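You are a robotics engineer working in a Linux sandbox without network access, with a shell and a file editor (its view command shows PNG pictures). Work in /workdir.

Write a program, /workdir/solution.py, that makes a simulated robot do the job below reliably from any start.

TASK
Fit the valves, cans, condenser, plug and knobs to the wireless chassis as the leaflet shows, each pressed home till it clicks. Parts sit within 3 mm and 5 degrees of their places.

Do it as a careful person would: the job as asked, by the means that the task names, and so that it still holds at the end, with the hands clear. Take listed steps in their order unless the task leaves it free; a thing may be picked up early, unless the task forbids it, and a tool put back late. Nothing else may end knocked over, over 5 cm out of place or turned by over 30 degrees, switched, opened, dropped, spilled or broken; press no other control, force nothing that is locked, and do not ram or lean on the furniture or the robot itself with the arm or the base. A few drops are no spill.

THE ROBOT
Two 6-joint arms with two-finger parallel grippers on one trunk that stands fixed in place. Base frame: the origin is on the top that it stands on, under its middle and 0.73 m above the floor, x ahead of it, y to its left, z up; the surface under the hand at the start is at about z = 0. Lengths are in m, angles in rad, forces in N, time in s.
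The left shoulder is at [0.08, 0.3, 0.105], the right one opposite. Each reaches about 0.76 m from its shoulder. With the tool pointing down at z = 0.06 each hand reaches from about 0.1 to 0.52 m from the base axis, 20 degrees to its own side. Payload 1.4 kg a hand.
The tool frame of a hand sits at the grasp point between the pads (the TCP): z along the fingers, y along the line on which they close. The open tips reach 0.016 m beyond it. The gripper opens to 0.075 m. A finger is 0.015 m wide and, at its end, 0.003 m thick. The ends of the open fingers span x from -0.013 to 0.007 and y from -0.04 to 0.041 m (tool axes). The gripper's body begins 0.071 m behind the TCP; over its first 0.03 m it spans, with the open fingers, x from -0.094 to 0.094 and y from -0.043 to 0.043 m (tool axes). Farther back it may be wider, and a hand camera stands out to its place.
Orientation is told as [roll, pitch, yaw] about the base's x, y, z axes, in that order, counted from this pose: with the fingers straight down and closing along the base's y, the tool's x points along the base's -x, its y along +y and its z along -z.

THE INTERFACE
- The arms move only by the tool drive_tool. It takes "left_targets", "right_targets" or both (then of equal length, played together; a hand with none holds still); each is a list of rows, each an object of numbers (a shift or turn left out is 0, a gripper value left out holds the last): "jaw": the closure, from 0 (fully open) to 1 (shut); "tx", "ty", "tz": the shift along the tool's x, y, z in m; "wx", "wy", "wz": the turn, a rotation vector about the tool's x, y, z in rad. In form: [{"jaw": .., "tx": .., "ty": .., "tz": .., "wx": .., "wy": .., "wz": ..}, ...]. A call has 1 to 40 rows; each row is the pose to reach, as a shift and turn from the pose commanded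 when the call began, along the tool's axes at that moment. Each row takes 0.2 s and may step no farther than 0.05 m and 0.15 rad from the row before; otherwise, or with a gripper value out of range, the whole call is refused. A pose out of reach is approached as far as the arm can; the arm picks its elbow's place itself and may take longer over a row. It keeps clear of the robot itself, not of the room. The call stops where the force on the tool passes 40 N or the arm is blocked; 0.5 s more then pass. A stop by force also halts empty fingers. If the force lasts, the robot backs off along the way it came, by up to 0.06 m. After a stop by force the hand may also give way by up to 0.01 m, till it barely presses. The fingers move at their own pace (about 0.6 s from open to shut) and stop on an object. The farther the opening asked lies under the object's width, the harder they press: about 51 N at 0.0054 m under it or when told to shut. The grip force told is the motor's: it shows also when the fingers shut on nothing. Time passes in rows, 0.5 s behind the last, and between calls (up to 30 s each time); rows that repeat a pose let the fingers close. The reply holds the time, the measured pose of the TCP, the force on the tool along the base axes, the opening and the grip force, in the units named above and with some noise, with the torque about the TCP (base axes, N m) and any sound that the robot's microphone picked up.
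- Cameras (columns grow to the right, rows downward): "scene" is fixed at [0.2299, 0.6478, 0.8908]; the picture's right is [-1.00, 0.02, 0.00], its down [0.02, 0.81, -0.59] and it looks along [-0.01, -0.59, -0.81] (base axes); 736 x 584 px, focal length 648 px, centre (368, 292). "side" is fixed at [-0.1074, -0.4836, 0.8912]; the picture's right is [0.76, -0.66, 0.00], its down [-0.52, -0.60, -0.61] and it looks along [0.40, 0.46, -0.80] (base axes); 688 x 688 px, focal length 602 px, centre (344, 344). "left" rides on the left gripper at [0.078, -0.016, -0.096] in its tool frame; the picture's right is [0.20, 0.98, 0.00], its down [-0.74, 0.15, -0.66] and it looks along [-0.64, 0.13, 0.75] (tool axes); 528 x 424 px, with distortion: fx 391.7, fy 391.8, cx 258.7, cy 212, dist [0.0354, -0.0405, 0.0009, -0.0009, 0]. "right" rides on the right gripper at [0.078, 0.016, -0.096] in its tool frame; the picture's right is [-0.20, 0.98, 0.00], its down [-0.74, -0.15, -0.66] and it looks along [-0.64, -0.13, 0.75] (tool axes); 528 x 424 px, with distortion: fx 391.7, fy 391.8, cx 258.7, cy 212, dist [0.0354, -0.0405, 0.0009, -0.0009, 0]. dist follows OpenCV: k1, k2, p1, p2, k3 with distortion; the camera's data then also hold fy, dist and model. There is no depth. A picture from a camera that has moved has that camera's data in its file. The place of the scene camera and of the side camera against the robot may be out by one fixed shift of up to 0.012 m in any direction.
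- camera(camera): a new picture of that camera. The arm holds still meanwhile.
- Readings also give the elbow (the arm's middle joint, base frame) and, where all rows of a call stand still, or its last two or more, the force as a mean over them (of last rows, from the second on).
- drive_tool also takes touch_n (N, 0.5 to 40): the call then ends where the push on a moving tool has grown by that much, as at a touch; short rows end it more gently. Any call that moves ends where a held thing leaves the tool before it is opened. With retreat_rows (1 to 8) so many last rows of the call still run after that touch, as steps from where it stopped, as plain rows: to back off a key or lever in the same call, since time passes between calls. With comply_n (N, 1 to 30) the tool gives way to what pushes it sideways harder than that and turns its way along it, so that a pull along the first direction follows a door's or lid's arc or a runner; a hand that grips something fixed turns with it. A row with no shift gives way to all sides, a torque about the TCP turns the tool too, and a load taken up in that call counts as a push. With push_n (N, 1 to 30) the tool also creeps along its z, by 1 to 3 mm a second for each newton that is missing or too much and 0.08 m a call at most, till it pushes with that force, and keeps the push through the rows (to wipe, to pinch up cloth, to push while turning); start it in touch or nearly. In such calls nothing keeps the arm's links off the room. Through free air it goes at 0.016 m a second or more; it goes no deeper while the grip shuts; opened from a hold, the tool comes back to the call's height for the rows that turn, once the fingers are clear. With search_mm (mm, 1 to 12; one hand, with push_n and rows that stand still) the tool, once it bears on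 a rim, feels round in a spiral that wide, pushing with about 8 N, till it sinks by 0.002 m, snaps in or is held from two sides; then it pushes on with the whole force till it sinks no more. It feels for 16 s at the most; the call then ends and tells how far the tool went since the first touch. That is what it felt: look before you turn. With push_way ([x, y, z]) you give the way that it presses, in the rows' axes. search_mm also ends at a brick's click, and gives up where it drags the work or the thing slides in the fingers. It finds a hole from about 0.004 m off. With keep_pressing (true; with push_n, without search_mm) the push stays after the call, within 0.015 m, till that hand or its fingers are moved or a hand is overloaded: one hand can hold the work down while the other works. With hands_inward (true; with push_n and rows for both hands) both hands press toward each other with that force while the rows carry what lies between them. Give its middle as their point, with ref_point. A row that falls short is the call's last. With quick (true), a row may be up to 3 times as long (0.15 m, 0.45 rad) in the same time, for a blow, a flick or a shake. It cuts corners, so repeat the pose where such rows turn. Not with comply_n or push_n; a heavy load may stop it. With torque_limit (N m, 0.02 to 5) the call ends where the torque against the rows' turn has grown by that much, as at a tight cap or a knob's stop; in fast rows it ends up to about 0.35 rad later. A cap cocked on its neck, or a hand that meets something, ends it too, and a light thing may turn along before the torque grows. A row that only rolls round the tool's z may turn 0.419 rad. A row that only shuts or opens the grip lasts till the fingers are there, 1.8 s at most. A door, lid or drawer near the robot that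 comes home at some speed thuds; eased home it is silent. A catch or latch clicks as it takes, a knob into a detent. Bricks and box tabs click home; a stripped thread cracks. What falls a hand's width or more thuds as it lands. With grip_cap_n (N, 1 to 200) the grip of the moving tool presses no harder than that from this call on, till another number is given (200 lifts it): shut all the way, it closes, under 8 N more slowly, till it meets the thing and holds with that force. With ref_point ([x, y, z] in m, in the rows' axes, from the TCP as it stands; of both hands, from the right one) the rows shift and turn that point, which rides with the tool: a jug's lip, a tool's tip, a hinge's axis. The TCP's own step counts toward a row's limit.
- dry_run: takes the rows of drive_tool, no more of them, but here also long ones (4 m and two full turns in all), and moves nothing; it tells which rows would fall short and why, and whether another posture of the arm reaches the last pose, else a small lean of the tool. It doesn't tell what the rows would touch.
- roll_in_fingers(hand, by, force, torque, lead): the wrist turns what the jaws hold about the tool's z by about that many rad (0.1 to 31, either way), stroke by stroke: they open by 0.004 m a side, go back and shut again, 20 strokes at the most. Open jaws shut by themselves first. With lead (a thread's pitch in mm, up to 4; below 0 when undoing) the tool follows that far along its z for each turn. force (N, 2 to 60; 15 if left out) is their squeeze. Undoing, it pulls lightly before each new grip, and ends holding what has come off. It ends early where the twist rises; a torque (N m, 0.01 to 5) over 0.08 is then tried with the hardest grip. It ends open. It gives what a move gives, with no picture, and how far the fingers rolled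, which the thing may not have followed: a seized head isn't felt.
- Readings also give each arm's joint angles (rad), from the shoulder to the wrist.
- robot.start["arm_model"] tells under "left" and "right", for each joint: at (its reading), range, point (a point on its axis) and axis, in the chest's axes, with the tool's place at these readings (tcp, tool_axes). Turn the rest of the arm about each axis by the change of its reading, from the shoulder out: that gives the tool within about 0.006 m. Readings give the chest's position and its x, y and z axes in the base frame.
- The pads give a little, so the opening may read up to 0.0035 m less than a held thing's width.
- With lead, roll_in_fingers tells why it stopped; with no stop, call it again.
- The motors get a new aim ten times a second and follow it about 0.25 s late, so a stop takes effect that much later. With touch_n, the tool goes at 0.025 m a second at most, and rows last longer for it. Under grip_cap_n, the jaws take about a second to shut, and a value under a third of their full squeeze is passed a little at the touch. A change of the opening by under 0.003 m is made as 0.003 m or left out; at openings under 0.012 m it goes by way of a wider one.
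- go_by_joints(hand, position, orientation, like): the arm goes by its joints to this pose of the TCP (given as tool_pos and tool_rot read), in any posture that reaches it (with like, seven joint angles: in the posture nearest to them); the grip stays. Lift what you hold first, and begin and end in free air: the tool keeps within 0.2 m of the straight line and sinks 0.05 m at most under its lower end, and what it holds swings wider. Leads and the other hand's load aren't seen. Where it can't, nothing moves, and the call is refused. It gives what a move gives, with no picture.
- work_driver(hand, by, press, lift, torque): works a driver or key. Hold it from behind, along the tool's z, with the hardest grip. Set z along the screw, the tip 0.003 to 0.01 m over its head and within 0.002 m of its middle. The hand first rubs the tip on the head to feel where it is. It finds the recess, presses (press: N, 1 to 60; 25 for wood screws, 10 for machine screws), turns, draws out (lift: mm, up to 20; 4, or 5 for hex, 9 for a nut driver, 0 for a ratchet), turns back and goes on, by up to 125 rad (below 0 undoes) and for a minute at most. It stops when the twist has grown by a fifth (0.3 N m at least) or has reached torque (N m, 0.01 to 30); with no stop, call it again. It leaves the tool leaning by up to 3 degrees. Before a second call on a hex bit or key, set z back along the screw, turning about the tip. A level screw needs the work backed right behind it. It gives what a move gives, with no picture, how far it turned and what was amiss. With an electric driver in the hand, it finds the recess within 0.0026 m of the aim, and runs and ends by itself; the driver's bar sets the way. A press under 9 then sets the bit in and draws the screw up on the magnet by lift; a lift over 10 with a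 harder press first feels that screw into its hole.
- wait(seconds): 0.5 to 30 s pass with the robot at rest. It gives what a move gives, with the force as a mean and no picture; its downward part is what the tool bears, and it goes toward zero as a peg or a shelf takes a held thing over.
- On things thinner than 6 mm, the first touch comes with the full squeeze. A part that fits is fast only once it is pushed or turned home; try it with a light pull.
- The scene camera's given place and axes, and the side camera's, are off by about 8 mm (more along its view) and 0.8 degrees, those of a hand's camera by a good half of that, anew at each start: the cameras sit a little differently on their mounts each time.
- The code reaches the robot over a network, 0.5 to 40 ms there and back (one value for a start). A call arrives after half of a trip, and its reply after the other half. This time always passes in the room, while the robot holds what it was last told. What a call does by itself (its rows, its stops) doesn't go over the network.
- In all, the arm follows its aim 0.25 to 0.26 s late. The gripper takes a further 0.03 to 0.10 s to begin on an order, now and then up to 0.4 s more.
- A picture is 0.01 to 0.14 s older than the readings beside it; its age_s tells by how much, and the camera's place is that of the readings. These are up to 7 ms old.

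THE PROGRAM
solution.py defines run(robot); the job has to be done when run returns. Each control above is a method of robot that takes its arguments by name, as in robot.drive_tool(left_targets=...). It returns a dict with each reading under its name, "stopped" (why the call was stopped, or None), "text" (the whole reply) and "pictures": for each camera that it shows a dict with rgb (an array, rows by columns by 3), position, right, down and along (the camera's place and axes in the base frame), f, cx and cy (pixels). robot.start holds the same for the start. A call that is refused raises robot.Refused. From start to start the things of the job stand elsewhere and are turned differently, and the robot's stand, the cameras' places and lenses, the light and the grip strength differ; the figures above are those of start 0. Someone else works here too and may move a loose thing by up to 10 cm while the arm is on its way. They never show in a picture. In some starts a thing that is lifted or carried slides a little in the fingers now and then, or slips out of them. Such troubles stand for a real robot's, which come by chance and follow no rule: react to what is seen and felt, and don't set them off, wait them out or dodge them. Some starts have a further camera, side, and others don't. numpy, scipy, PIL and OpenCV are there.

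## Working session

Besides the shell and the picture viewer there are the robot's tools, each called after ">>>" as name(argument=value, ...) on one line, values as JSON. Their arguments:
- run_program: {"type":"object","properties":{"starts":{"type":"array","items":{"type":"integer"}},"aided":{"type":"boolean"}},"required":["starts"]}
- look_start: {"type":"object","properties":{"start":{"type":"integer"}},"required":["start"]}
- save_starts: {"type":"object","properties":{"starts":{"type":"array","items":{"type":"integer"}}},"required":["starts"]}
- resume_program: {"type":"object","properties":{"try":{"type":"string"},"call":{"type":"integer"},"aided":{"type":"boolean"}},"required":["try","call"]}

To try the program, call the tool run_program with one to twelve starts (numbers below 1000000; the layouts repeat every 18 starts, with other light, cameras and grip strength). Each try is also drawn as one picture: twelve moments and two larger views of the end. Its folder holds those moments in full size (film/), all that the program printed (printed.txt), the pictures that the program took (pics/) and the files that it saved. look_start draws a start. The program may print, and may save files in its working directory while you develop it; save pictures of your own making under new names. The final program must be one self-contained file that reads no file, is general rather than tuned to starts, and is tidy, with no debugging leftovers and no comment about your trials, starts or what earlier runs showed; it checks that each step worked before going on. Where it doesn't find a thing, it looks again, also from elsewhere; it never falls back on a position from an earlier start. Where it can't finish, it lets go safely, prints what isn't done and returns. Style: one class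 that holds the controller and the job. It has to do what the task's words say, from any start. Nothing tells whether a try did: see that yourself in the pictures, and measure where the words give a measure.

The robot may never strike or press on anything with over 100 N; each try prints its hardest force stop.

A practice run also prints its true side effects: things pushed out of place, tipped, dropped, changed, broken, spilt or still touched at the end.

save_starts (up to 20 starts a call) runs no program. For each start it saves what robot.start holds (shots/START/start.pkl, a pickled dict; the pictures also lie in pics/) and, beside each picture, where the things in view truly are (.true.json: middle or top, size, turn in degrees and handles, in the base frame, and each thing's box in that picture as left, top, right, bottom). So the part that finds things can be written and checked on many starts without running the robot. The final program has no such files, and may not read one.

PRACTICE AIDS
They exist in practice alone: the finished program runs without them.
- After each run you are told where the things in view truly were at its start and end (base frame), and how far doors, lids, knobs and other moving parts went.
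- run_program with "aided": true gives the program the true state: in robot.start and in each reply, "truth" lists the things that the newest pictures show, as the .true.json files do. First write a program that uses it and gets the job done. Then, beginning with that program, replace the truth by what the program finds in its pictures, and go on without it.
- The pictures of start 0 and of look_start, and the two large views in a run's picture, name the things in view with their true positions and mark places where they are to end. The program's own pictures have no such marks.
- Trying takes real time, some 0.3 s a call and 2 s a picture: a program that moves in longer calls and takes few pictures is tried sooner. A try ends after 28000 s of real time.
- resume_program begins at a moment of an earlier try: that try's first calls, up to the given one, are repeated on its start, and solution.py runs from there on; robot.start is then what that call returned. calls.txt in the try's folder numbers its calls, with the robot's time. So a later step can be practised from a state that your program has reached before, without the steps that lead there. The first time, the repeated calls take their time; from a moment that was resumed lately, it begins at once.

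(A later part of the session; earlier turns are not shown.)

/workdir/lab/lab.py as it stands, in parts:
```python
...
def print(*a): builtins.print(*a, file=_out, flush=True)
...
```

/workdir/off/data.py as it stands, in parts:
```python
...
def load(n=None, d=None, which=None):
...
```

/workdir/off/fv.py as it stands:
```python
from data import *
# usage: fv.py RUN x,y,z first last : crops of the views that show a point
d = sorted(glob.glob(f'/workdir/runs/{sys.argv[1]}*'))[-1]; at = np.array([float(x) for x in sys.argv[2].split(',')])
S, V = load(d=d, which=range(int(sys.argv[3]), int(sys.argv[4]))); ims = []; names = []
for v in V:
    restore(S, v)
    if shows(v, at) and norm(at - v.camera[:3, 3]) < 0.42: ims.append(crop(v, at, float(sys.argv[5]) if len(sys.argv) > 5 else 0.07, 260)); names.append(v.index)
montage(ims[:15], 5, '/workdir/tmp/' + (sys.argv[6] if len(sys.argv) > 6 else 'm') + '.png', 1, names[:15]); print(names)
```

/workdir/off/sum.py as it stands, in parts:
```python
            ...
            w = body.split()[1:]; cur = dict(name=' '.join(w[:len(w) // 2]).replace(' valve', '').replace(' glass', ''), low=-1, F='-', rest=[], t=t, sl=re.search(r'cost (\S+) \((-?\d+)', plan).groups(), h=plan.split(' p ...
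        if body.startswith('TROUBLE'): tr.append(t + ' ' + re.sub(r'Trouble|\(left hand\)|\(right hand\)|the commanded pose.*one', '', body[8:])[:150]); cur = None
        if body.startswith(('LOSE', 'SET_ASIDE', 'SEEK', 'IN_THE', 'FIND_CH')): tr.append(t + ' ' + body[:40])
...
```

View /workdir/tmp/m.png

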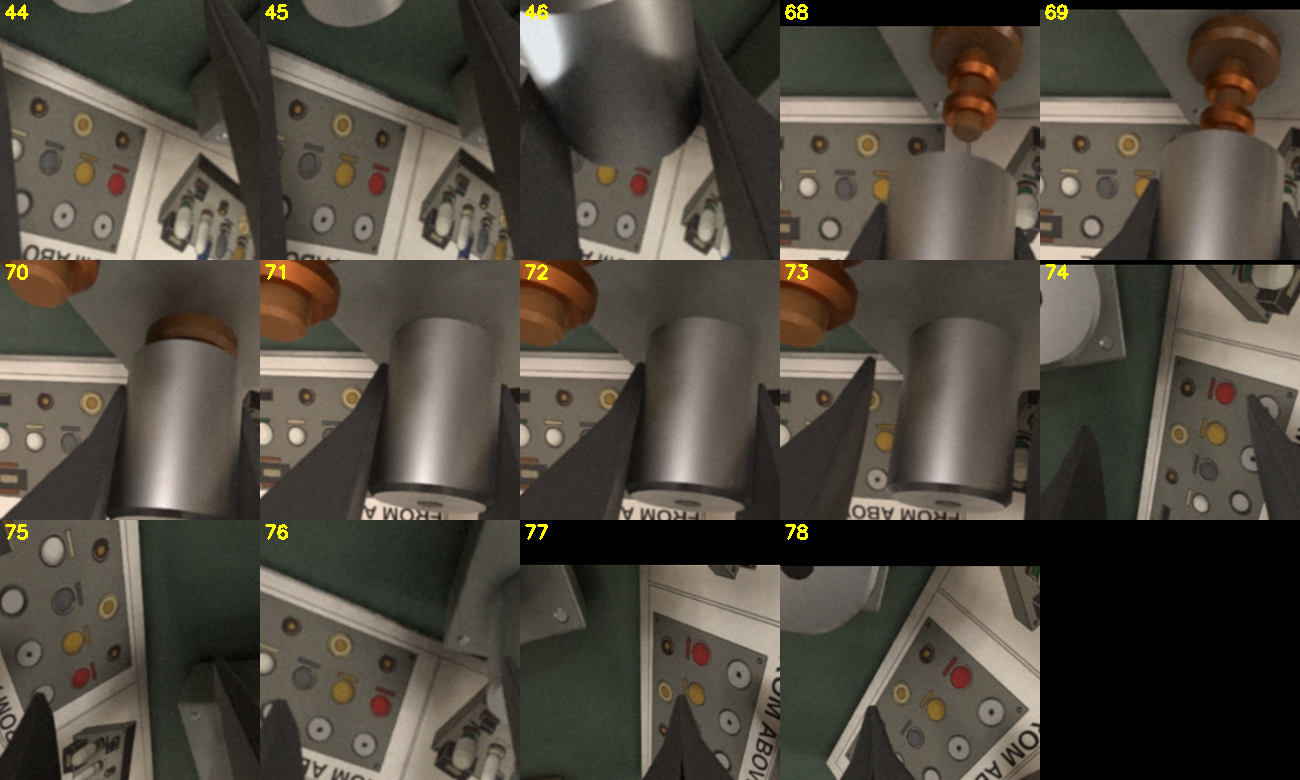

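View /workdir/tmp/m2.png

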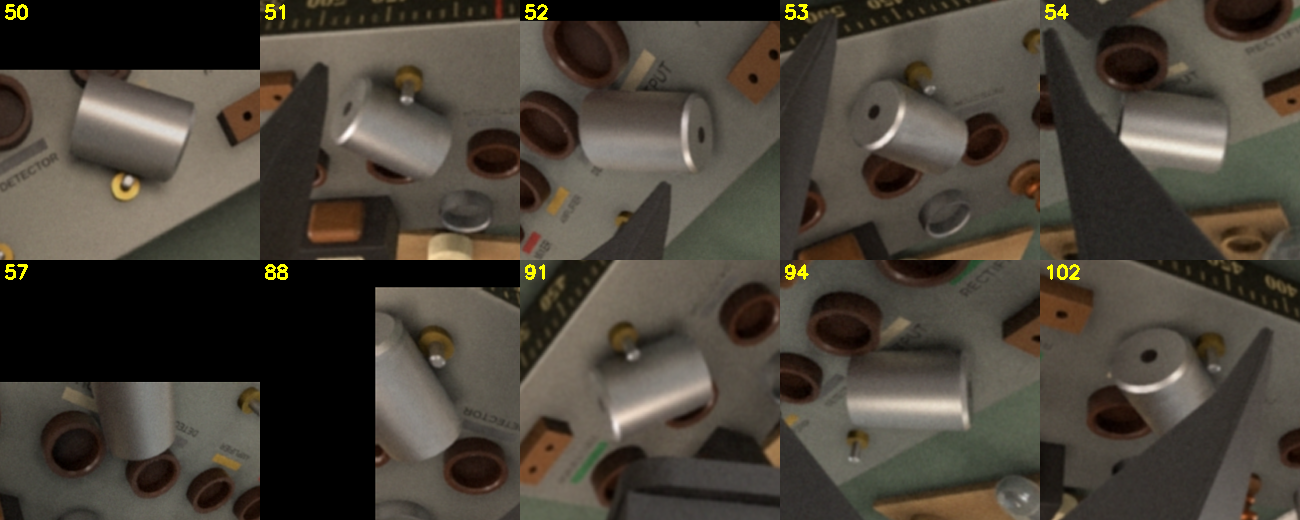

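```bash
cd /workdir && grep -n "DROPPING\|TROUBLE\|SEEK\|LOSE\|CLEAR\|ASIDE\|!!\|FINAL" runs/029_start28/out.txt | cut -c1-190 | head -90
```

```text
103: 354.2   400 c120    FINAL can ('TRUE', [-0.6, -0.9, 0.0], 0, 0.04, 284)
177: 482.6   543 c180    FINAL can ('TRUE', [-0.5, -0.0, 0.0], 0, 0.04, 131)
200: 534.5   595 c196    DROPPING condenser [0.3247 0.0119 0.1385]
202: 538.0   597 c198  TROUBLE Trouble('the condenser slipped out') drive:1034 < set_jaws:1190 < set_jaws:2152 < _travel:2211 < pass_on:1787 < work_on:2018
205: 541.0   599 c201   LOSE condenser right
209: 544.4   601 c203   SEEK condenser
283: 720.1   770 c276    FINAL condenser ('TRUE', [-0.3, -0.1, 0.0], 0, 0.04, 122)
288: 740.0   789 c282   plan red valve left ASIDE cost 21.9 (90, 7) w 25.8 None
289: 740.0   789 c282   CLEAR_WAY red valve
290: 740.0   794 c282    ROLL_CLEAR red valve
297: 793.7   838 c299    LOSE red valve None
298: 793.7   838 c299   SEEK red valve
306: 841.2   882 c313   plan red valve left ASIDE cost 21.8 (90, 7) w 25.8 None
307: 841.2   882 c313   CLEAR_WAY red valve
308: 841.2   887 c313    ROLL_CLEAR red valve
315: 889.7   928 c329    LOSE red valve None
316: 889.7   928 c329   SEEK red valve
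324: 936.7   970 c341   plan red valve left ASIDE cost 22.3 (90, 12) w 25.8 None
325: 936.7   970 c341   CLEAR_WAY red valve
326: 936.7   975 c341    ROLL_CLEAR red valve
333: 991.0  1019 c358    LOSE red valve None
334: 991.0  1019 c358   SEEK red valve
342:1041.8  1064 c371   plan red valve left ASIDE cost 22.3 (90, 12) w 25.8 None
343:1041.8  1064 c371   CLEAR_WAY red valve
344:1041.8  1070 c371    ROLL_CLEAR red valve
351:1086.1  1106 c386    LOSE red valve None
353:1086.1  1106 c386   SEEK red valve
360:1142.8  1156 c401   plan red valve left ASIDE cost 17.9 (90, 12) w 25.8 None
361:1142.8  1156 c401   CLEAR_WAY red valve
362:1142.8  1161 c401    ROLL_CLEAR red valve
369:1189.8  1197 c416    LOSE red valve None
370:1189.8  1197 c416   SEEK red valve
378:1234.9  1238 c429   plan red valve left ASIDE cost 21.1 (90, 7) w 25.8 None
379:1234.9  1238 c429   CLEAR_WAY red valve
380:1234.9  1243 c429    ROLL_CLEAR red valve
387:1284.1  1280 c444    LOSE red valve None
388:1284.1  1280 c444   SEEK red valve
396:1322.9  1318 c454   plan red valve left ASIDE cost 19.9 (90, 12) w 25.8 None
397:1322.9  1318 c454   CLEAR_WAY red valve
398:1322.9  1323 c454    ROLL_CLEAR red valve
405:1371.8  1358 c470    LOSE red valve None
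406:1371.8  1358 c470   SEEK red valve
414:1417.9  1398 c483   plan red valve left ASIDE cost 21.7 (100, 10) w 25.8 None
415:1417.9  1398 c483   CLEAR_WAY red valve
416:1417.9  1404 c483    ROLL_CLEAR red valve
423:1466.2  1439 c500    LOSE red valve None
424:1466.2  1439 c500   SEEK red valve
521:1619.5  1624 c578    FINAL gold valve ('TRUE', [-0.1, -0.2, 0.0], 1, 0.042, 258)
592:1706.4  1727 c627    FINAL grey valve ('TRUE', [0.0, 0.0, -0.0], 0, 0.042, 60)
679:1841.7  1902 c694    FINAL slim glass valve ('TRUE', [0.1, 0.2, -0.0], 0, 0.042, 15)
766:1978.0  2082 c763    FINAL fat glass valve ('TRUE', [-0.7, -1.8, 0.0], 1, 0.042, 132)
804:2059.1  2168 c801    DROPPING plug [ 0.2158 -0.0062  0.0913]
806:2062.2  2171 c803  TROUBLE Trouble('the plug slipped out') drive:1034 < set_jaws:1190 < set_jaws:2152 < _travel:2211 < put_in:1948 < work_on:2014
809:2065.2  2172 c806   LOSE plug left
813:2068.5  2174 c808   SEEK plug
822:2120.4  2216 c823   plan plug left ASIDE cost 7.5 (90, 23) w 28.0 None
823:2120.4  2216 c823   CLEAR_WAY plug
837:2150.9  2241 c837   plan plug left ASIDE cost 6.4 (89, 24) w 28.5 None
838:2150.9  2241 c837   SET_ASIDE plug
942:2295.4  2416 c923    FINAL plug ('TRUE', [0.7, 0.9, 0.0], 1, 0.041, 180)
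1012:2398.9  2543 c976    FINAL brown knob ('TRUE', [-0.9, 1.1, 0.0], 0, 0.046, 295)
1033:2454.5  2601 c995    DROPPING cream knob [0.2229 0.1451 0.0921]
1035:2457.8  2604 c997  TROUBLE Trouble('the cream knob slipped out') drive:1034 < set_jaws:1190 < set_jaws:2152 < _travel:2211 < put_in:1948 < work_on:2014
1038:2460.9  2606 c1000   LOSE cream knob right
1042:2464.4  2608 c1002   SEEK cream knob
1143:2660.1  2828 c1090    FINAL cream knob ('TRUE', [0.4, -0.6, 0.0], 0, 0.046, 55)
1229:2771.5  2960 c1150    FINAL brown knob ('TRUE', [0.5, 0.7, 0.0], 0, 0.046, 3)
1234:2800.9  2987 c1159   plan red valve left ASIDE cost 19.7 (90, 12) w 25.8 None
1235:2800.9  2987 c1159   CLEAR_WAY red valve
1236:2800.9  2990 c1159    ROLL_CLEAR red valve
1243:2846.1  3025 c1173    LOSE red valve None
1244:2846.1  3025 c1173   SEEK red valve
1250:2907.1  3074 c1188   plan red valve left ASIDE cost 21.2 (90, 7) w 25.8 None
1251:2907.1  3074 c1188   CLEAR_WAY red valve
1252:2907.1  3078 c1188    ROLL_CLEAR red valve
1259:2949.3  3110 c1200    LOSE red valve None
1260:2949.3  3110 c1200   SEEK red valve
1266:2997.4  3154 c1213   plan red valve left ASIDE cost 20.3 (90, 12) w 25.8 None
1267:2997.4  3154 c1213   CLEAR_WAY red valve
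1268:2997.4  3157 c1213    ROLL_CLEAR red valve
1275:3043.1  3192 c1227    LOSE red valve None
1276:3043.1  3192 c1227   SEEK red valve
1282:3097.2  3241 c1241   plan red valve left ASIDE cost 20.9 (90, 12) w 25.8 None
1283:3097.2  3241 c1241   CLEAR_WAY red valve
1284:3097.2  3245 c1241    ROLL_CLEAR red valve
1292:3140.0  3284 c1254   plan red valve left ASIDE cost 15.6 (90, 12) w 25.8 None
1293:3140.0  3284 c1254   CLEAR_WAY red valve
1294:3140.0  3288 c1254    ROLL_CLEAR red valve
1301:3189.3  3327 c1269    LOSE red valve None
1302:3189.3  3327 c1269   SEEK red valve
```

```bash
cd /workdir && grep -n "DROPPING\|accept cream\|TROUBLE" runs/029_start33/out.txt | cut -c1-170 | head -24
```

```text
9: 221.6   243 c68    accept cream knob rating 0.91 [ 0.3467 -0.2494  0.0201] tilt 0 votes 0.0 
26: 221.6   279 c68   accept cream knob rating 0.91 [ 0.3452 -0.2498  0.0202] tilt 1 votes 0.0 moved 1.6
107: 461.8   502 c150    accept cream knob rating 0.91 [ 0.3462 -0.2498  0.02  ] tilt 0 votes 0.0 moved 1.0
340: 834.5   939 c339    DROPPING gold valve [0.2554 0.0685 0.2134]
343: 837.7   942 c341  TROUBLE Trouble('the gold valve slipped out') drive:1034 < set_jaws:1190 < set_jaws:2152 < _travel:2211 < pass_on:1787 < work_on:2018
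548:1231.6  1402 c515    DROPPING slim glass valve [ 0.383  -0.0963  0.2267]
550:1234.6  1404 c517  TROUBLE Trouble('the slim glass valve slipped out') drive:1034 < set_jaws:1190 < set_jaws:2152 < _travel:2211 < put_in:1948 < work_on:2014
558:1272.1  1433 c531    accept cream knob rating 0.90 [ 0.3458 -0.2484  0.02  ] tilt 0 votes 0.0 moved 1.4
667:1484.6  1697 c625    DROPPING fat glass valve [0.401  0.0965 0.1616]
669:1487.8  1700 c627  TROUBLE Trouble('the fat glass valve slipped out') drive:1034 < set_jaws:1190 < set_jaws:2152 < _travel:2211 < pass_on:1787 < work_on:2018
975:1916.8  2253 c852    accept cream knob rating 0.92 [ 0.3453 -0.2496  0.0201] tilt 0 votes 0.0 moved 1.3
992:1946.0  2290 c862    DROPPING cream knob [ 0.3316 -0.1304  0.1639]
994:1949.7  2293 c864  TROUBLE Trouble('the cream knob slipped out') drive:1034 < set_jaws:1190 < set_jaws:2152 < _travel:2211 < put_in:1948 < work_on:2014
1003:1978.7  2316 c874     accept cream knob rating 0.90 [ 0.3479 -0.1419  0.0593] tilt 93 votes 0.0 
1006:1997.7  2329 c879    accept cream knob rating 0.84 [ 0.3476 -0.1414  0.0593] tilt 93 votes 0.0 moved 0.5
1010:1997.7  2333 c879  TROUBLE Trouble('there is no way to grip the cream knob') pick:1775 < work_on:2010
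1016:2019.6  2349 c886    accept cream knob rating 0.89 [ 0.3477 -0.144   0.0591] tilt 90 votes 0.0 moved 2.6
1020:2019.6  2353 c886  TROUBLE Trouble('there is no way to grip the cream knob') pick:1775 < work_on:2010
1026:2044.6  2370 c894    accept cream knob rating 0.85 [ 0.3475 -0.142   0.059 ] tilt 90 votes 0.0 moved 2.0
1030:2044.6  2374 c894  TROUBLE Trouble('there is no way to grip the cream knob') pick:1775 < work_on:2010
1036:2066.1  2390 c902    accept cream knob rating 0.87 [ 0.348  -0.1428  0.0591] tilt 89 votes 0.0 moved 1.0
1040:2066.1  2393 c902  TROUBLE Trouble('there is no way to grip the cream knob') pick:1775 < work_on:2010
1046:2088.8  2410 c909    accept cream knob rating 0.84 [ 0.3499 -0.1412  0.0598] tilt 98 votes 0.0 moved 2.5
1050:2088.8  2413 c909  TROUBLE Trouble('there is no way to grip the cream knob') pick:1775 < work_on:2010
```

```bash
cd /workdir && sed -n 284,345p runs/029_start28/out.txt | cut -c1-190; grep -n "accept red" runs/029_start28/out.txt | cut -c1-140 | head -30
```

```text
 720.1   770 c276    BACK_OUT left
 722.6   771 c277  WORK_ON red valve
 722.6   771 c277   INSPECT red valve
 740.0   785 c282    accept red valve rating 0.93 [0.2881 0.2747 0.0161] tilt 89 votes 0.0 moved 0.9
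 740.0   789 c282   plan red valve left ASIDE cost 21.9 (90, 7) w 25.8 None
 740.0   789 c282   CLEAR_WAY red valve
 740.0   794 c282    ROLL_CLEAR red valve
 751.0   801 c283     jaws left 1.0 -> 0.0 43.6
 758.8   807 c286     see v102 red valve rating 0.94 n 113 moved [0.3 -0.6 0.3 mm | -0.0 0.9 -0.0 deg] tilt 90.1 ('T', [15, -1, 0], 90)
 760.4   808 c287     settle [0.8 -0.2 0.0 mm | -0.0 -0.0 -0.0 deg] -> [0.8 -0.2 0.0 mm | -0.0 -0.0 -0.0 deg] 0
 772.5   822 c292     BACK_OUT left
 774.3   824 c293  WORK_ON red valve
 774.3   824 c293   INSPECT red valve
 793.7   838 c299    LOSE red valve None
 793.7   838 c299   SEEK red valve
 822.5   861 c308    accept slim glass valve rating 0.95 [0.2338 0.3836 0.022 ] tilt 106 votes 0.0 moved 0.6
 822.5   861 c308    accept fat glass valve rating 0.93 [0.3726 0.3369 0.0303] tilt 91 votes 0.0 moved 0.7
 822.5   861 c308    FIND_PARTS
 822.5   864 c308     accept red valve rating 0.94 [0.2882 0.274  0.0162] tilt 90 votes 0.0 
 822.5   864 c308  WORK_ON red valve
 822.5   864 c308   INSPECT red valve
 841.2   878 c313    accept red valve rating 0.92 [0.2876 0.2745 0.0161] tilt 90 votes 0.0 moved 0.8
 841.2   882 c313   plan red valve left ASIDE cost 21.8 (90, 7) w 25.8 None
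 841.2   882 c313   CLEAR_WAY red valve
 841.2   887 c313    ROLL_CLEAR red valve
 851.5   893 c314     jaws left 1.0 -> 0.0 43.8
 854.6   896 c316     see v114 red valve rating 0.92 n 109 moved [-0.2 0.9 1.0 mm | 0.3 -0.4 -0.0 deg] tilt 89.5 ('T', [16, -1, 0], 90)
 857.6   898 c318     settle [0.9 0.9 0.1 mm | -0.1 0.0 0.4 deg] -> [-0.0 0.3 0.9 mm | -0.2 0.1 -0.5 deg] 1
 869.5   911 c323     BACK_OUT left
 871.3   914 c324  WORK_ON red valve
 871.3   914 c324   INSPECT red valve
 889.7   928 c329    LOSE red valve None
 889.7   928 c329   SEEK red valve
 918.8   950 c337    accept slim glass valve rating 0.94 [0.2336 0.385  0.0226] tilt 107 votes 0.0 moved 1.5
 918.8   950 c337    accept fat glass valve rating 0.92 [0.3722 0.3364 0.0301] tilt 90 votes 0.0 moved 0.6
 918.8   950 c337    FIND_PARTS
 918.8   953 c337     accept red valve rating 0.93 [0.2886 0.2715 0.016 ] tilt 90 votes 0.0 
 918.8   953 c337  WORK_ON red valve
 918.8   953 c337   INSPECT red valve
 936.7   966 c341    accept red valve rating 0.92 [0.2888 0.2724 0.016 ] tilt 90 votes 0.0 moved 0.8
 936.7   970 c341   plan red valve left ASIDE cost 22.3 (90, 12) w 25.8 None
 936.7   970 c341   CLEAR_WAY red valve
 936.7   975 c341    ROLL_CLEAR red valve
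 947.0   982 c342     jaws left 1.0 -> 0.0 43.9
 956.6   989 c345     see v126 red valve rating 0.96 n 180 moved [-0.1 -0.5 0.4 mm | -0.3 0.3 -0.0 deg] tilt 89.9 ('T', [15, -1, 0], 90)
 958.3   990 c346     settle [-0.7 0.2 0.3 mm | -0.0 -0.0 0.1 deg] -> [-0.7 0.2 0.3 mm | -0.0 -0.0 0.1 deg] 0
 969.8  1002 c351     BACK_OUT left
 971.4  1003 c352  WORK_ON red valve
 971.4  1003 c352   INSPECT red valve
 991.0  1019 c358    LOSE red valve None
 991.0  1019 c358   SEEK red valve
1021.5  1042 c366    accept slim glass valve rating 0.94 [0.2325 0.3849 0.022 ] tilt 106 votes 0.0 moved 1.2
1021.5  1043 c366    accept fat glass valve rating 0.92 [0.3721 0.3381 0.0301] tilt 90 votes 0.0 moved 1.6
1021.5  1043 c366    FIND_PARTS
1021.5  1044 c366     accept red valve rating 0.93 [0.2899 0.2737 0.016 ] tilt 90 votes 0.0 
1021.5  1045 c366  WORK_ON red valve
1021.5  1045 c366   INSPECT red valve
1041.8  1060 c371    accept red valve rating 0.93 [0.2901 0.2729 0.016 ] tilt 90 votes 0.0 moved 0.8
1041.8  1064 c371   plan red valve left ASIDE cost 22.3 (90, 12) w 25.8 None
1041.8  1064 c371   CLEAR_WAY red valve
1041.8  1070 c371    ROLL_CLEAR red valve
1052.6  1076 c372     jaws left 1.0 -> 0.0 43.8
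5: 215.1   236 c64    accept red valve rating 0.94 [0.289  0.2741 0.0161] tilt 89 votes 0.0 
20: 215.1   247 c64   accept red valve rating 0.94 [0.2884 0.2738 0.016 ] tilt 90 votes 0.0 moved 0.6
287: 740.0   785 c282    accept red valve rating 0.93 [0.2881 0.2747 0.0161] tilt 89 votes 0.0 moved 0.9
302: 822.5   864 c308     accept red valve rating 0.94 [0.2882 0.274  0.0162] tilt 90 votes 0.0 
305: 841.2   878 c313    accept red valve rating 0.92 [0.2876 0.2745 0.0161] tilt 90 votes 0.0 moved 0.8
320: 918.8   953 c337     accept red valve rating 0.93 [0.2886 0.2715 0.016 ] tilt 90 votes 0.0 
323: 936.7   966 c341    accept red valve rating 0.92 [0.2888 0.2724 0.016 ] tilt 90 votes 0.0 moved 0.8
338:1021.5  1044 c366     accept red valve rating 0.93 [0.2899 0.2737 0.016 ] tilt 90 votes 0.0 
341:1041.8  1060 c371    accept red valve rating 0.93 [0.2901 0.2729 0.016 ] tilt 90 votes 0.0 moved 0.8
356:1125.3  1138 c397     accept red valve rating 0.92 [0.2901 0.2741 0.0161] tilt 90 votes 0.0 
359:1142.8  1151 c401    accept red valve rating 0.93 [0.2902 0.275  0.0167] tilt 91 votes 0.0 moved 1.0
374:1219.8  1221 c425     accept red valve rating 0.94 [0.2901 0.2734 0.016 ] tilt 90 votes 0.0 
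377:1234.9  1234 c429    accept red valve rating 0.93 [0.2904 0.2745 0.0161] tilt 90 votes 0.0 moved 1.1
392:1307.2  1301 c450     accept red valve rating 0.94 [0.2905 0.2727 0.016 ] tilt 90 votes 0.0 
395:1322.9  1313 c454    accept red valve rating 0.94 [0.2901 0.2736 0.0161] tilt 90 votes 0.0 moved 1.0
410:1402.8  1383 c479     accept red valve rating 0.92 [0.2897 0.2742 0.0162] tilt 90 votes 0.0 
413:1417.9  1394 c483    accept red valve rating 0.92 [0.2898 0.2738 0.0162] tilt 90 votes 0.0 moved 0.4
428:1494.6  1462 c508     accept red valve rating 0.94 [0.2909 0.2743 0.016 ] tilt 90 votes 0.0 
1233:2800.9  2981 c1159    accept red valve rating 0.93 [0.2909 0.2741 0.016 ] tilt 90 votes 0.0 moved 0.2
1246:2886.2  3053 c1183     accept red valve rating 0.93 [0.2903 0.2753 0.0164] tilt 90 votes 0.0 
1249:2907.1  3068 c1188    accept red valve rating 0.92 [0.2909 0.2755 0.017 ] tilt 90 votes 0.0 moved 0.9
1262:2983.4  3138 c1209     accept red valve rating 0.93 [0.2914 0.2754 0.016 ] tilt 90 votes 0.0 
1265:2997.4  3148 c1213    accept red valve rating 0.92 [0.2911 0.2754 0.0165] tilt 90 votes 0.0 moved 0.5
1278:3082.1  3222 c1237     accept red valve rating 0.91 [0.2905 0.2736 0.016 ] tilt 90 votes 0.0 
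1281:3097.2  3235 c1241    accept red valve rating 0.91 [0.2909 0.2733 0.016 ] tilt 90 votes 0.0 moved 0.5
1291:3140.0  3277 c1254    accept red valve rating 0.94 [0.2919 0.2772 0.018 ] tilt 90 votes 0.0 moved 10.3
1304:3229.6  3359 c1279     accept red valve rating 0.94 [0.292  0.2745 0.0161] tilt 90 votes 0.0 
1307:3248.4  3373 c1283    accept red valve rating 0.92 [0.2915 0.2754 0.0163] tilt 90 votes 0.0 moved 1.0
1320:3334.5  3451 c1310     accept red valve rating 0.93 [0.2944 0.2772 0.0176] tilt 90 votes 0.0 
1323:3352.7  3466 c1315    accept red valve rating 0.93 [0.2938 0.2767 0.018 ] tilt 90 votes 0.0 moved 0.8
```

```bash
cd /workdir/off && OMP_NUM_THREADS=1 python3 fv.py 029_start28 0.2881,0.2747,0.0161 99 128 0.09 m; grep -h "truly" ../runs/029_start28/printed.txt | head -2 | cut -c1-300; python3 - <<'EOF'
import pickle
L=pickle.load(open('/workdir/runs/029_start28/log.pkl','rb'))
for t in L['truth']:
    if 'red' in t['name'] or 'board' in t['name'] or 'chassis' in t['name']: print(t)
EOF
grep -n "accept red\|plan red\|ROLL" ../runs/02[56]_start10/out.txt | cut -c1-170 | head -20
```

```text
[99, 100, 101, 102, 103, 104, 105, 106, 107, 108, 109, 110, 111, 112, 113, 114, 115, 116, 117, 118, 119, 120, 121, 122, 123, 124, 125, 126, 127]
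{'name': 'wireless chassis', 'centre': [0.274, 0.106, 0.04], 'size': [0.3, 0.19, 0.08], 'yaw': -93.0, 'tilt': 0, 'foot_top_z': [0.0, 0.08]}
{'name': 'red valve', 'centre': [0.273, 0.275, 0.016], 'size': [0.032, 0.032, 0.078], 'yaw': -90.0, 'tilt': 90, 'foot_top_z': [-0.007, 0.038]}
{'name': 'valve board', 'centre': [0.34, 0.37, 0.01], 'size': [0.16, 0.22, 0.019], 'yaw': -90.0, 'tilt': 0, 'foot_top_z': [0.0, 0.019]}
{'name': 'knob board', 'centre': [0.34, -0.175, 0.011], 'size': [0.19, 0.22, 0.021], 'yaw': -90.0, 'tilt': 0, 'foot_top_z': [0.0, 0.021]}
6: 215.6   300 c64    accept red valve rating 0.94 [0.2882 0.2746 0.0161] tilt 89 votes 0.0 
20: 215.6   331 c64   accept red valve rating 0.93 [0.2882 0.2748 0.016 ] tilt 89 votes 0.0 moved 0.3
253: 604.1   791 c230    accept red valve rating 0.93 [0.2872 0.2745 0.0161] tilt 90 votes 0.0 moved 1.0
254: 604.1   795 c230   plan red valve left ASIDE cost 20.0 (90, 12) w 25.8 None
269: 629.8   820 c242   plan red valve left ASIDE cost 8.0 (90, 12) w 25.8 None
280: 676.0   860 c261    accept red valve rating 0.95 [ 0.1545 -0.1472  0.0161] tilt 90 votes 0.0 moved 3.0
282: 676.0   867 c261   plan red valve right pass cost 1.6 (90, 7) w 26.1 (10, 57)
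296: 700.3   889 c270   plan red valve right pass cost 1.6 (90, 8) w 26.7 (10, 57)
312: 736.8   927 c287   plan red valve left put cost 0.0 (11, 57) w 32.0 None
```

View /workdir/tmp/m.png

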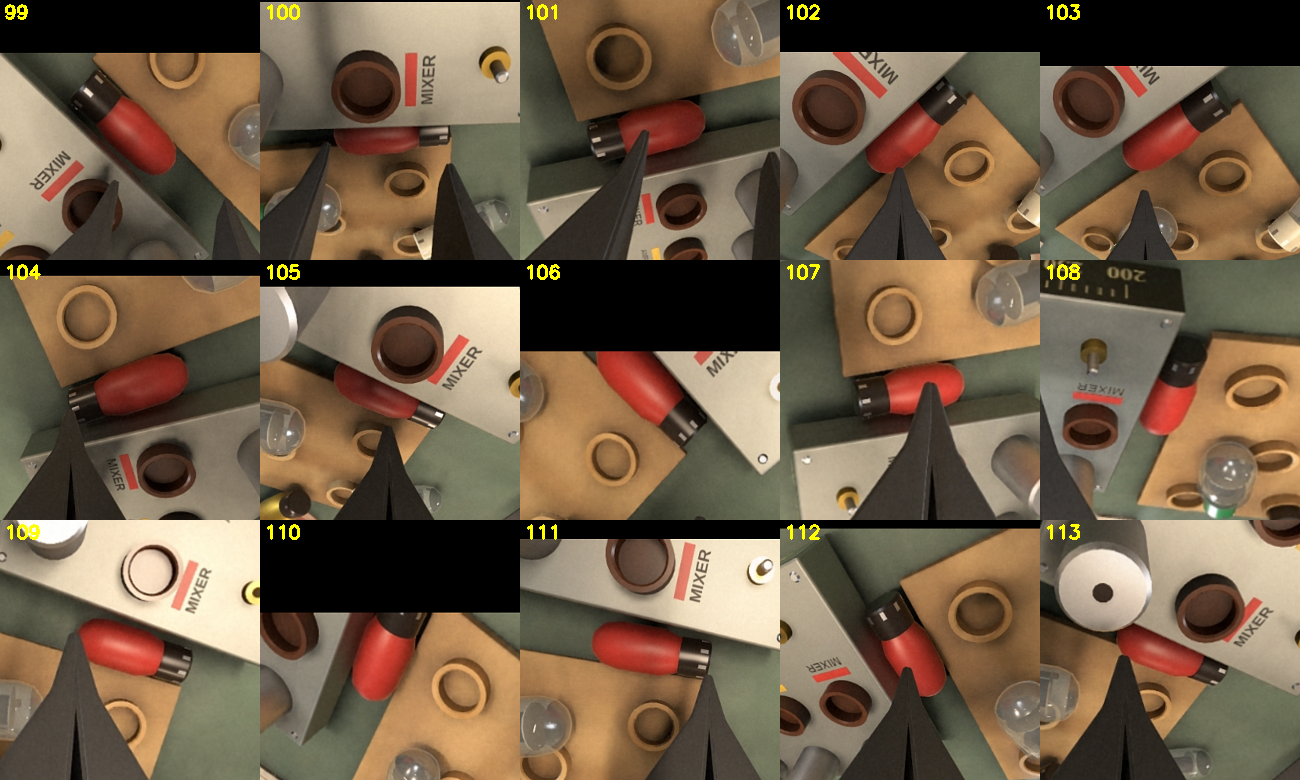

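```bash
cd /workdir/off && python3 - <<'EOF'
import pickle
L=pickle.load(open('/workdir/runs/029_start33/log.pkl','rb'))
print([i for i,v in enumerate(L['views']) if 1950<v['time']<2050])
EOF
OMP_NUM_THREADS=1 python3 fv.py 029_start33 0.3476,-0.1414,0.0593 285 303 0.09 m; ls ../runs | grep 026
```

```text
[261, 262, 263, 264, 265, 266, 267, 268, 269, 270, 271, 272, 273, 274]
[285, 286, 287, 288, 289, 290, 291, 292, 293, 294, 295, 296, 297, 298, 299, 300, 301, 302]
026_start3
```

```bash
cd /workdir/off && OMP_NUM_THREADS=1 python3 fv.py 029_start33 0.3476,-0.1414,0.0593 261 275 0.09 m
```

```text
[261, 263, 264, 265, 266, 267, 268, 269, 270, 271, 272, 273, 274]
```

View /workdir/tmp/m.png

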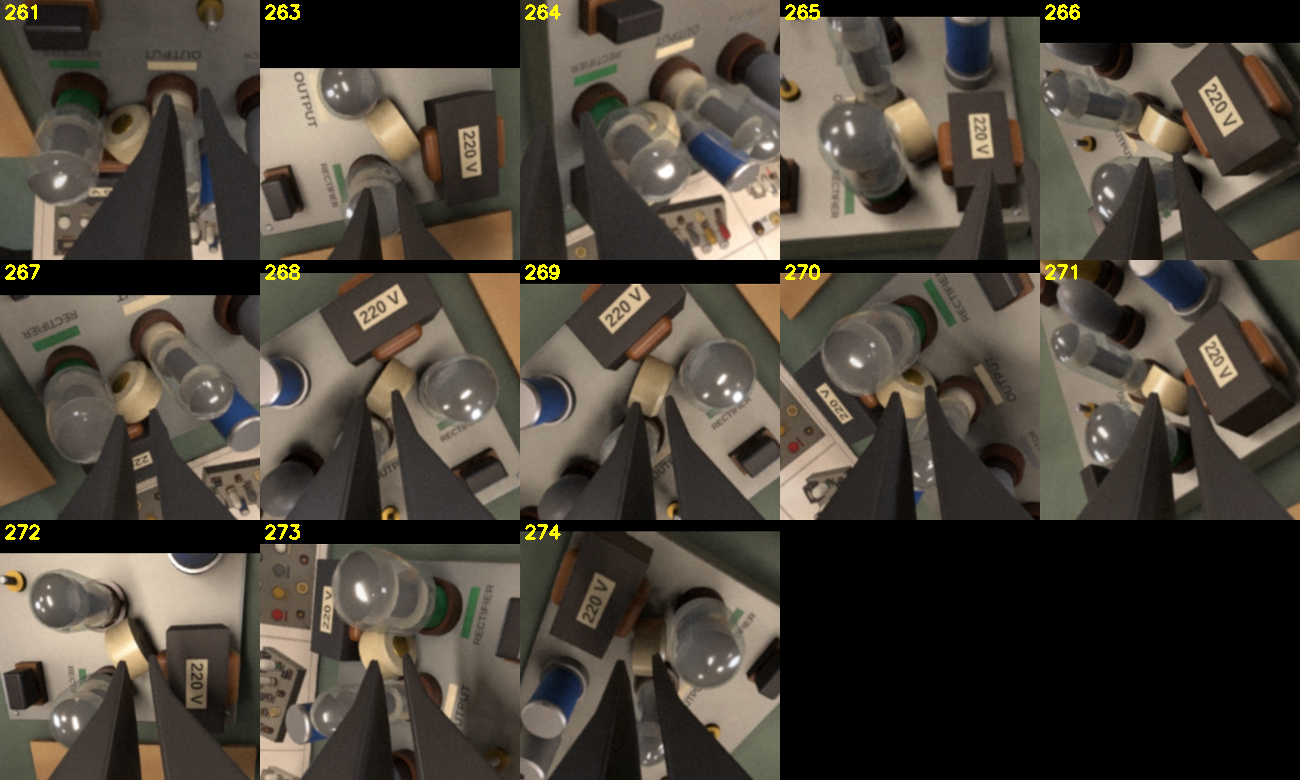

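```bash
cd /workdir && for f in runs/02[0-9]_start*/out.txt; do grep -H "TROUBLE" $f | grep -v "_travel:\|no way to grip\|wasn't found\|no free way" | cut -c1-200 | sed 's/runs\///; s/\/out.txt//; s/Trouble//' | head -6; done | cut -c1-210 | head -60
```

```text
020_start0: 784.3   889 c345  TROUBLE ("the red valve didn't click") put_in:1771 < work_on:1812
020_start0: 796.6   910 c351  TROUBLE ("the chassis isn't where it was") see_chassis:1452 < see_chassis:1916 < see_seat:1712 < see_seat:1919 < put_in:1754 < work_on:1812
020_start0: 804.4   925 c356  TROUBLE ("the chassis isn't where it was") see_chassis:1452 < see_chassis:1916 < see_seat:1712 < see_seat:1919 < put_in:1754 < work_on:1812
020_start0: 810.7   936 c360  TROUBLE ("the chassis isn't where it was") see_chassis:1452 < see_chassis:1916 < see_seat:1712 < see_seat:1919 < put_in:1754 < work_on:1812
020_start0: 817.2   948 c364  TROUBLE ("the chassis isn't where it was") see_chassis:1452 < see_chassis:1916 < see_seat:1712 < see_seat:1919 < put_in:1754 < work_on:1812
020_start0: 823.5   960 c368  TROUBLE ("the chassis isn't where it was") see_chassis:1452 < see_chassis:1916 < see_seat:1712 < see_seat:1919 < put_in:1754 < work_on:1812
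021_start1: 271.5   567 c78  TROUBLE ("the fingers didn't get round the plug") take:1669 < pick:1700 < work_on:1860
021_start1: 425.1   883 c177  TROUBLE ("the plug didn't click") put_in:1819 < work_on:1864
021_start1: 506.8   987 c243  TROUBLE ("the plug didn't click") put_in:1819 < work_on:1864
021_start1: 591.4  1097 c311  TROUBLE ("the plug didn't click") put_in:1819 < work_on:1864
021_start1: 595.9  1103 c315  TROUBLE ('there is no room to put the plug down') set_aside:1733 < work_on:1869
021_start1: 600.0  1109 c318  TROUBLE ('there is no room to put the plug down') set_aside:1733 < work_on:1869
021_start10: 355.2   568 c122  TROUBLE ('stopped in row 3 (right hand): the arm was blocked; the commanded pose is now the measured one') drive:1002 < nudge:1123 < nudge:1979 < pre
021_start10: 388.7   611 c148  TROUBLE ('stopped in row 3 (right hand): the arm was blocked; the commanded pose is now the measured one') drive:1002 < nudge:1123 < nudge:1979 < pre
021_start10: 425.2   658 c176  TROUBLE ('stopped in row 3 (right hand): the arm was blocked; the commanded pose is now the measured one') drive:1002 < nudge:1123 < nudge:1979 < pre
021_start10: 463.2   711 c205  TROUBLE ('stopped in row 3 (right hand): the arm was blocked; the commanded pose is now the measured one') drive:1002 < nudge:1123 < nudge:1979 < pre
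021_start10: 541.4   798 c245  TROUBLE ("the fingers didn't get round the plug") take:1669 < pick:1700 < work_on:1860
021_start10: 704.6  1058 c345  TROUBLE ("the plug didn't click") put_in:1819 < work_on:1864
021_start12: 518.8   728 c223  TROUBLE ("the plug didn't click") put_in:1819 < work_on:1864
021_start12: 524.3   735 c227  TROUBLE ('there is no room to put the plug down') set_aside:1733 < work_on:1869
021_start12: 528.1   740 c230  TROUBLE ('there is no room to put the plug down') set_aside:1733 < work_on:1869
021_start12: 531.9   744 c233  TROUBLE ('there is no room to put the plug down') set_aside:1733 < work_on:1869
021_start12: 535.6   749 c236  TROUBLE ('there is no room to put the plug down') set_aside:1733 < work_on:1869
021_start12: 539.4   753 c239  TROUBLE ('there is no room to put the plug down') set_aside:1733 < work_on:1869
021_start13: 418.1   594 c159  TROUBLE ("the plug didn't click") put_in:1819 < work_on:1864
021_start13: 492.3   680 c220  TROUBLE ("the plug didn't click") put_in:1819 < work_on:1864
021_start13: 561.1   767 c276  TROUBLE ("the plug didn't click") put_in:1819 < work_on:1864
021_start13: 565.6   773 c280  TROUBLE ('there is no room to put the plug down') set_aside:1733 < work_on:1869
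021_start13: 569.4   778 c283  TROUBLE ('there is no room to put the plug down') set_aside:1733 < work_on:1869
021_start13: 573.3   783 c286  TROUBLE ('there is no room to put the plug down') set_aside:1733 < work_on:1869
021_start2: 420.0   692 c171  TROUBLE ("the plug didn't click") put_in:1819 < work_on:1864
021_start2: 505.8   888 c241  TROUBLE ("the plug didn't click") put_in:1819 < work_on:1864
021_start2: 562.5  1016 c289  TROUBLE ('stopped in row 1 (left hand): the arm was blocked; the commanded pose is now the measured one') drive:1002 < nudge:1123 < nudge:1979 < put_i
021_start2: 592.7  1087 c315  TROUBLE ('stopped in row 1 (left hand): the arm was blocked; the commanded pose is now the measured one') drive:1002 < nudge:1123 < nudge:1979 < put_i
021_start2: 597.3  1098 c319  TROUBLE ('there is no room to put the plug down') set_aside:1733 < work_on:1869
021_start2: 601.5  1107 c322  TROUBLE ('there is no room to put the plug down') set_aside:1733 < work_on:1869
021_start3: 401.0   628 c159  TROUBLE ("the plug didn't click") put_in:1819 < work_on:1864
021_start3: 476.9   721 c221  TROUBLE ("the plug didn't click") put_in:1819 < work_on:1864
021_start3: 545.2   804 c277  TROUBLE ("the plug didn't click") put_in:1819 < work_on:1864
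021_start3: 549.6   810 c281  TROUBLE ('there is no room to put the plug down') set_aside:1733 < work_on:1869
021_start3: 553.0   815 c284  TROUBLE ('there is no room to put the plug down') set_aside:1733 < work_on:1869
021_start3: 556.3   819 c287  TROUBLE ('there is no room to put the plug down') set_aside:1733 < work_on:1869
021_start4: 469.9   684 c170  TROUBLE ("the brown knob didn't click") put_in:1819 < work_on:1864
021_start4: 509.0   746 c202  TROUBLE ("the brown knob didn't click") put_in:1819 < work_on:1864
021_start5: 371.5   583 c126  TROUBLE ('stopped in row 3 (right hand): the arm was blocked; the commanded pose is now the measured one') drive:1002 < nudge:1123 < nudge:1979 < pres
021_start5: 563.1   904 c250  TROUBLE ("the plug didn't click") put_in:1819 < work_on:1864
021_start5: 641.0  1009 c315  TROUBLE ("the plug didn't click") put_in:1819 < work_on:1864
021_start5: 723.3  1119 c384  TROUBLE ("the plug didn't click") put_in:1819 < work_on:1864
021_start5: 815.1  1234 c455  TROUBLE ("the plug didn't click") put_in:1819 < work_on:1864
021_start5: 901.6  1343 c522  TROUBLE ("the plug didn't click") put_in:1819 < work_on:1864
021_start7: 616.3   920 c273  TROUBLE ("the plug didn't click") put_in:1819 < work_on:1864
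021_start7: 697.5  1040 c340  TROUBLE ("the plug didn't click") put_in:1819 < work_on:1864
021_start7: 778.4  1154 c407  TROUBLE ("the plug didn't click") put_in:1819 < work_on:1864
021_start7: 870.6  1278 c478  TROUBLE ("the plug didn't click") put_in:1819 < work_on:1864
021_start7: 934.9  1369 c530  TROUBLE ("the plug didn't click") put_in:1819 < work_on:1864
021_start7:1031.9  1502 c605  TROUBLE ("the plug didn't click") put_in:1819 < work_on:1864
021_start8: 480.1   727 c203  TROUBLE ("the plug didn't click") put_in:1819 < work_on:1864
021_start8: 562.7   840 c271  TROUBLE ("the plug didn't click") put_in:1819 < work_on:1864
021_start8: 635.7   940 c331  TROUBLE ("the plug didn't click") put_in:1819 < work_on:1864
021_start8: 722.3  1059 c402  TROUBLE ("the plug didn't click") put_in:1819 < work_on:1864
```

```bash
cd /workdir && for f in runs/02[4-9]_start*/out.txt; do grep -H "TROUBLE" $f | grep -v "_travel:\|no way to grip\|wasn't found\|no free way" | sed 's/runs\///; s/\/out.txt//; s/Trouble//; s/:[0-9]\{3,4\}\b//g; s/the commanded pose.*one//' | cut -c1-170 | head -4; done | head -40
```

```text
024_start0: 616.2   860 c236  TROUBLE ('a pose was out of reach') drive < slide < pick < work_on
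024_start11.0  1739 c536  TROUBLE ('stopped in row 9 (left hand): the held thing left the tool; ') drive < slide < pick < work_on
024_start11.3  2519 c826  TROUBLE ("the brown knob isn't where it was") see_part < see_part < check_grip < see_seat < see_seat < set_upright < put_in < work_on
024_start14.2  2152 c722  TROUBLE ("the plug didn't click") put_in < work_on
024_start6: 526.5   727 c193  TROUBLE ('stopped in row 9 (right hand): the held thing left the tool; ') drive < slide < pick < work_on
024_start6: 885.1  1223 c351  TROUBLE ('stopped in row 7 (left hand): the held thing left the tool; ') drive < follow < travel < pass_on < work_on
024_start6.8  2154 c700  TROUBLE ("the plug didn't click") put_in < work_on
024_start9: 944.7  1310 c410  TROUBLE ("the grey valve didn't click") put_in < work_on
024_start9.8  1665 c551  TROUBLE ("the fingers didn't get round the fat glass valve") take < pick < work_on
025_start2.8  1554 c555  TROUBLE ('the grip on the plug is wrong') take < pass_on < work_on
025_start2.8  1595 c572  TROUBLE ('the grip on the plug is wrong') take < pass_on < work_on
025_start2.1  1643 c589  TROUBLE ('the grip on the plug is wrong') take < pass_on < work_on
025_start2.1  1690 c608  TROUBLE ('the grip on the plug is wrong') take < pass_on < work_on
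027_start5: 285.1   341 c74  TROUBLE ("the can isn't where it was") see_part < see_part < see_loose < take < pick < work_on
027_start5: 341.3   394 c98  TROUBLE ("the fingers didn't get round the can") take < pick < work_on
029_start18: 719.7   726 c267  TROUBLE ('a pose was out of reach') drive < slide < pick < work_on
029_start18: 724.9   732 c273  TROUBLE ('a pose was out of reach') drive < slide < back_out < recover
029_start18: 739.8   761 c279  TROUBLE ('a pose was out of reach') drive < slide < back_out < recover
029_start18: 750.6   779 c285  TROUBLE ('a pose was out of reach') drive < slide < back_out < recover
029_start22: 951.0  1076 c398  TROUBLE ('stopped in row 7 (left hand): the held thing left the tool; ') drive < slide < pick < work_on
```

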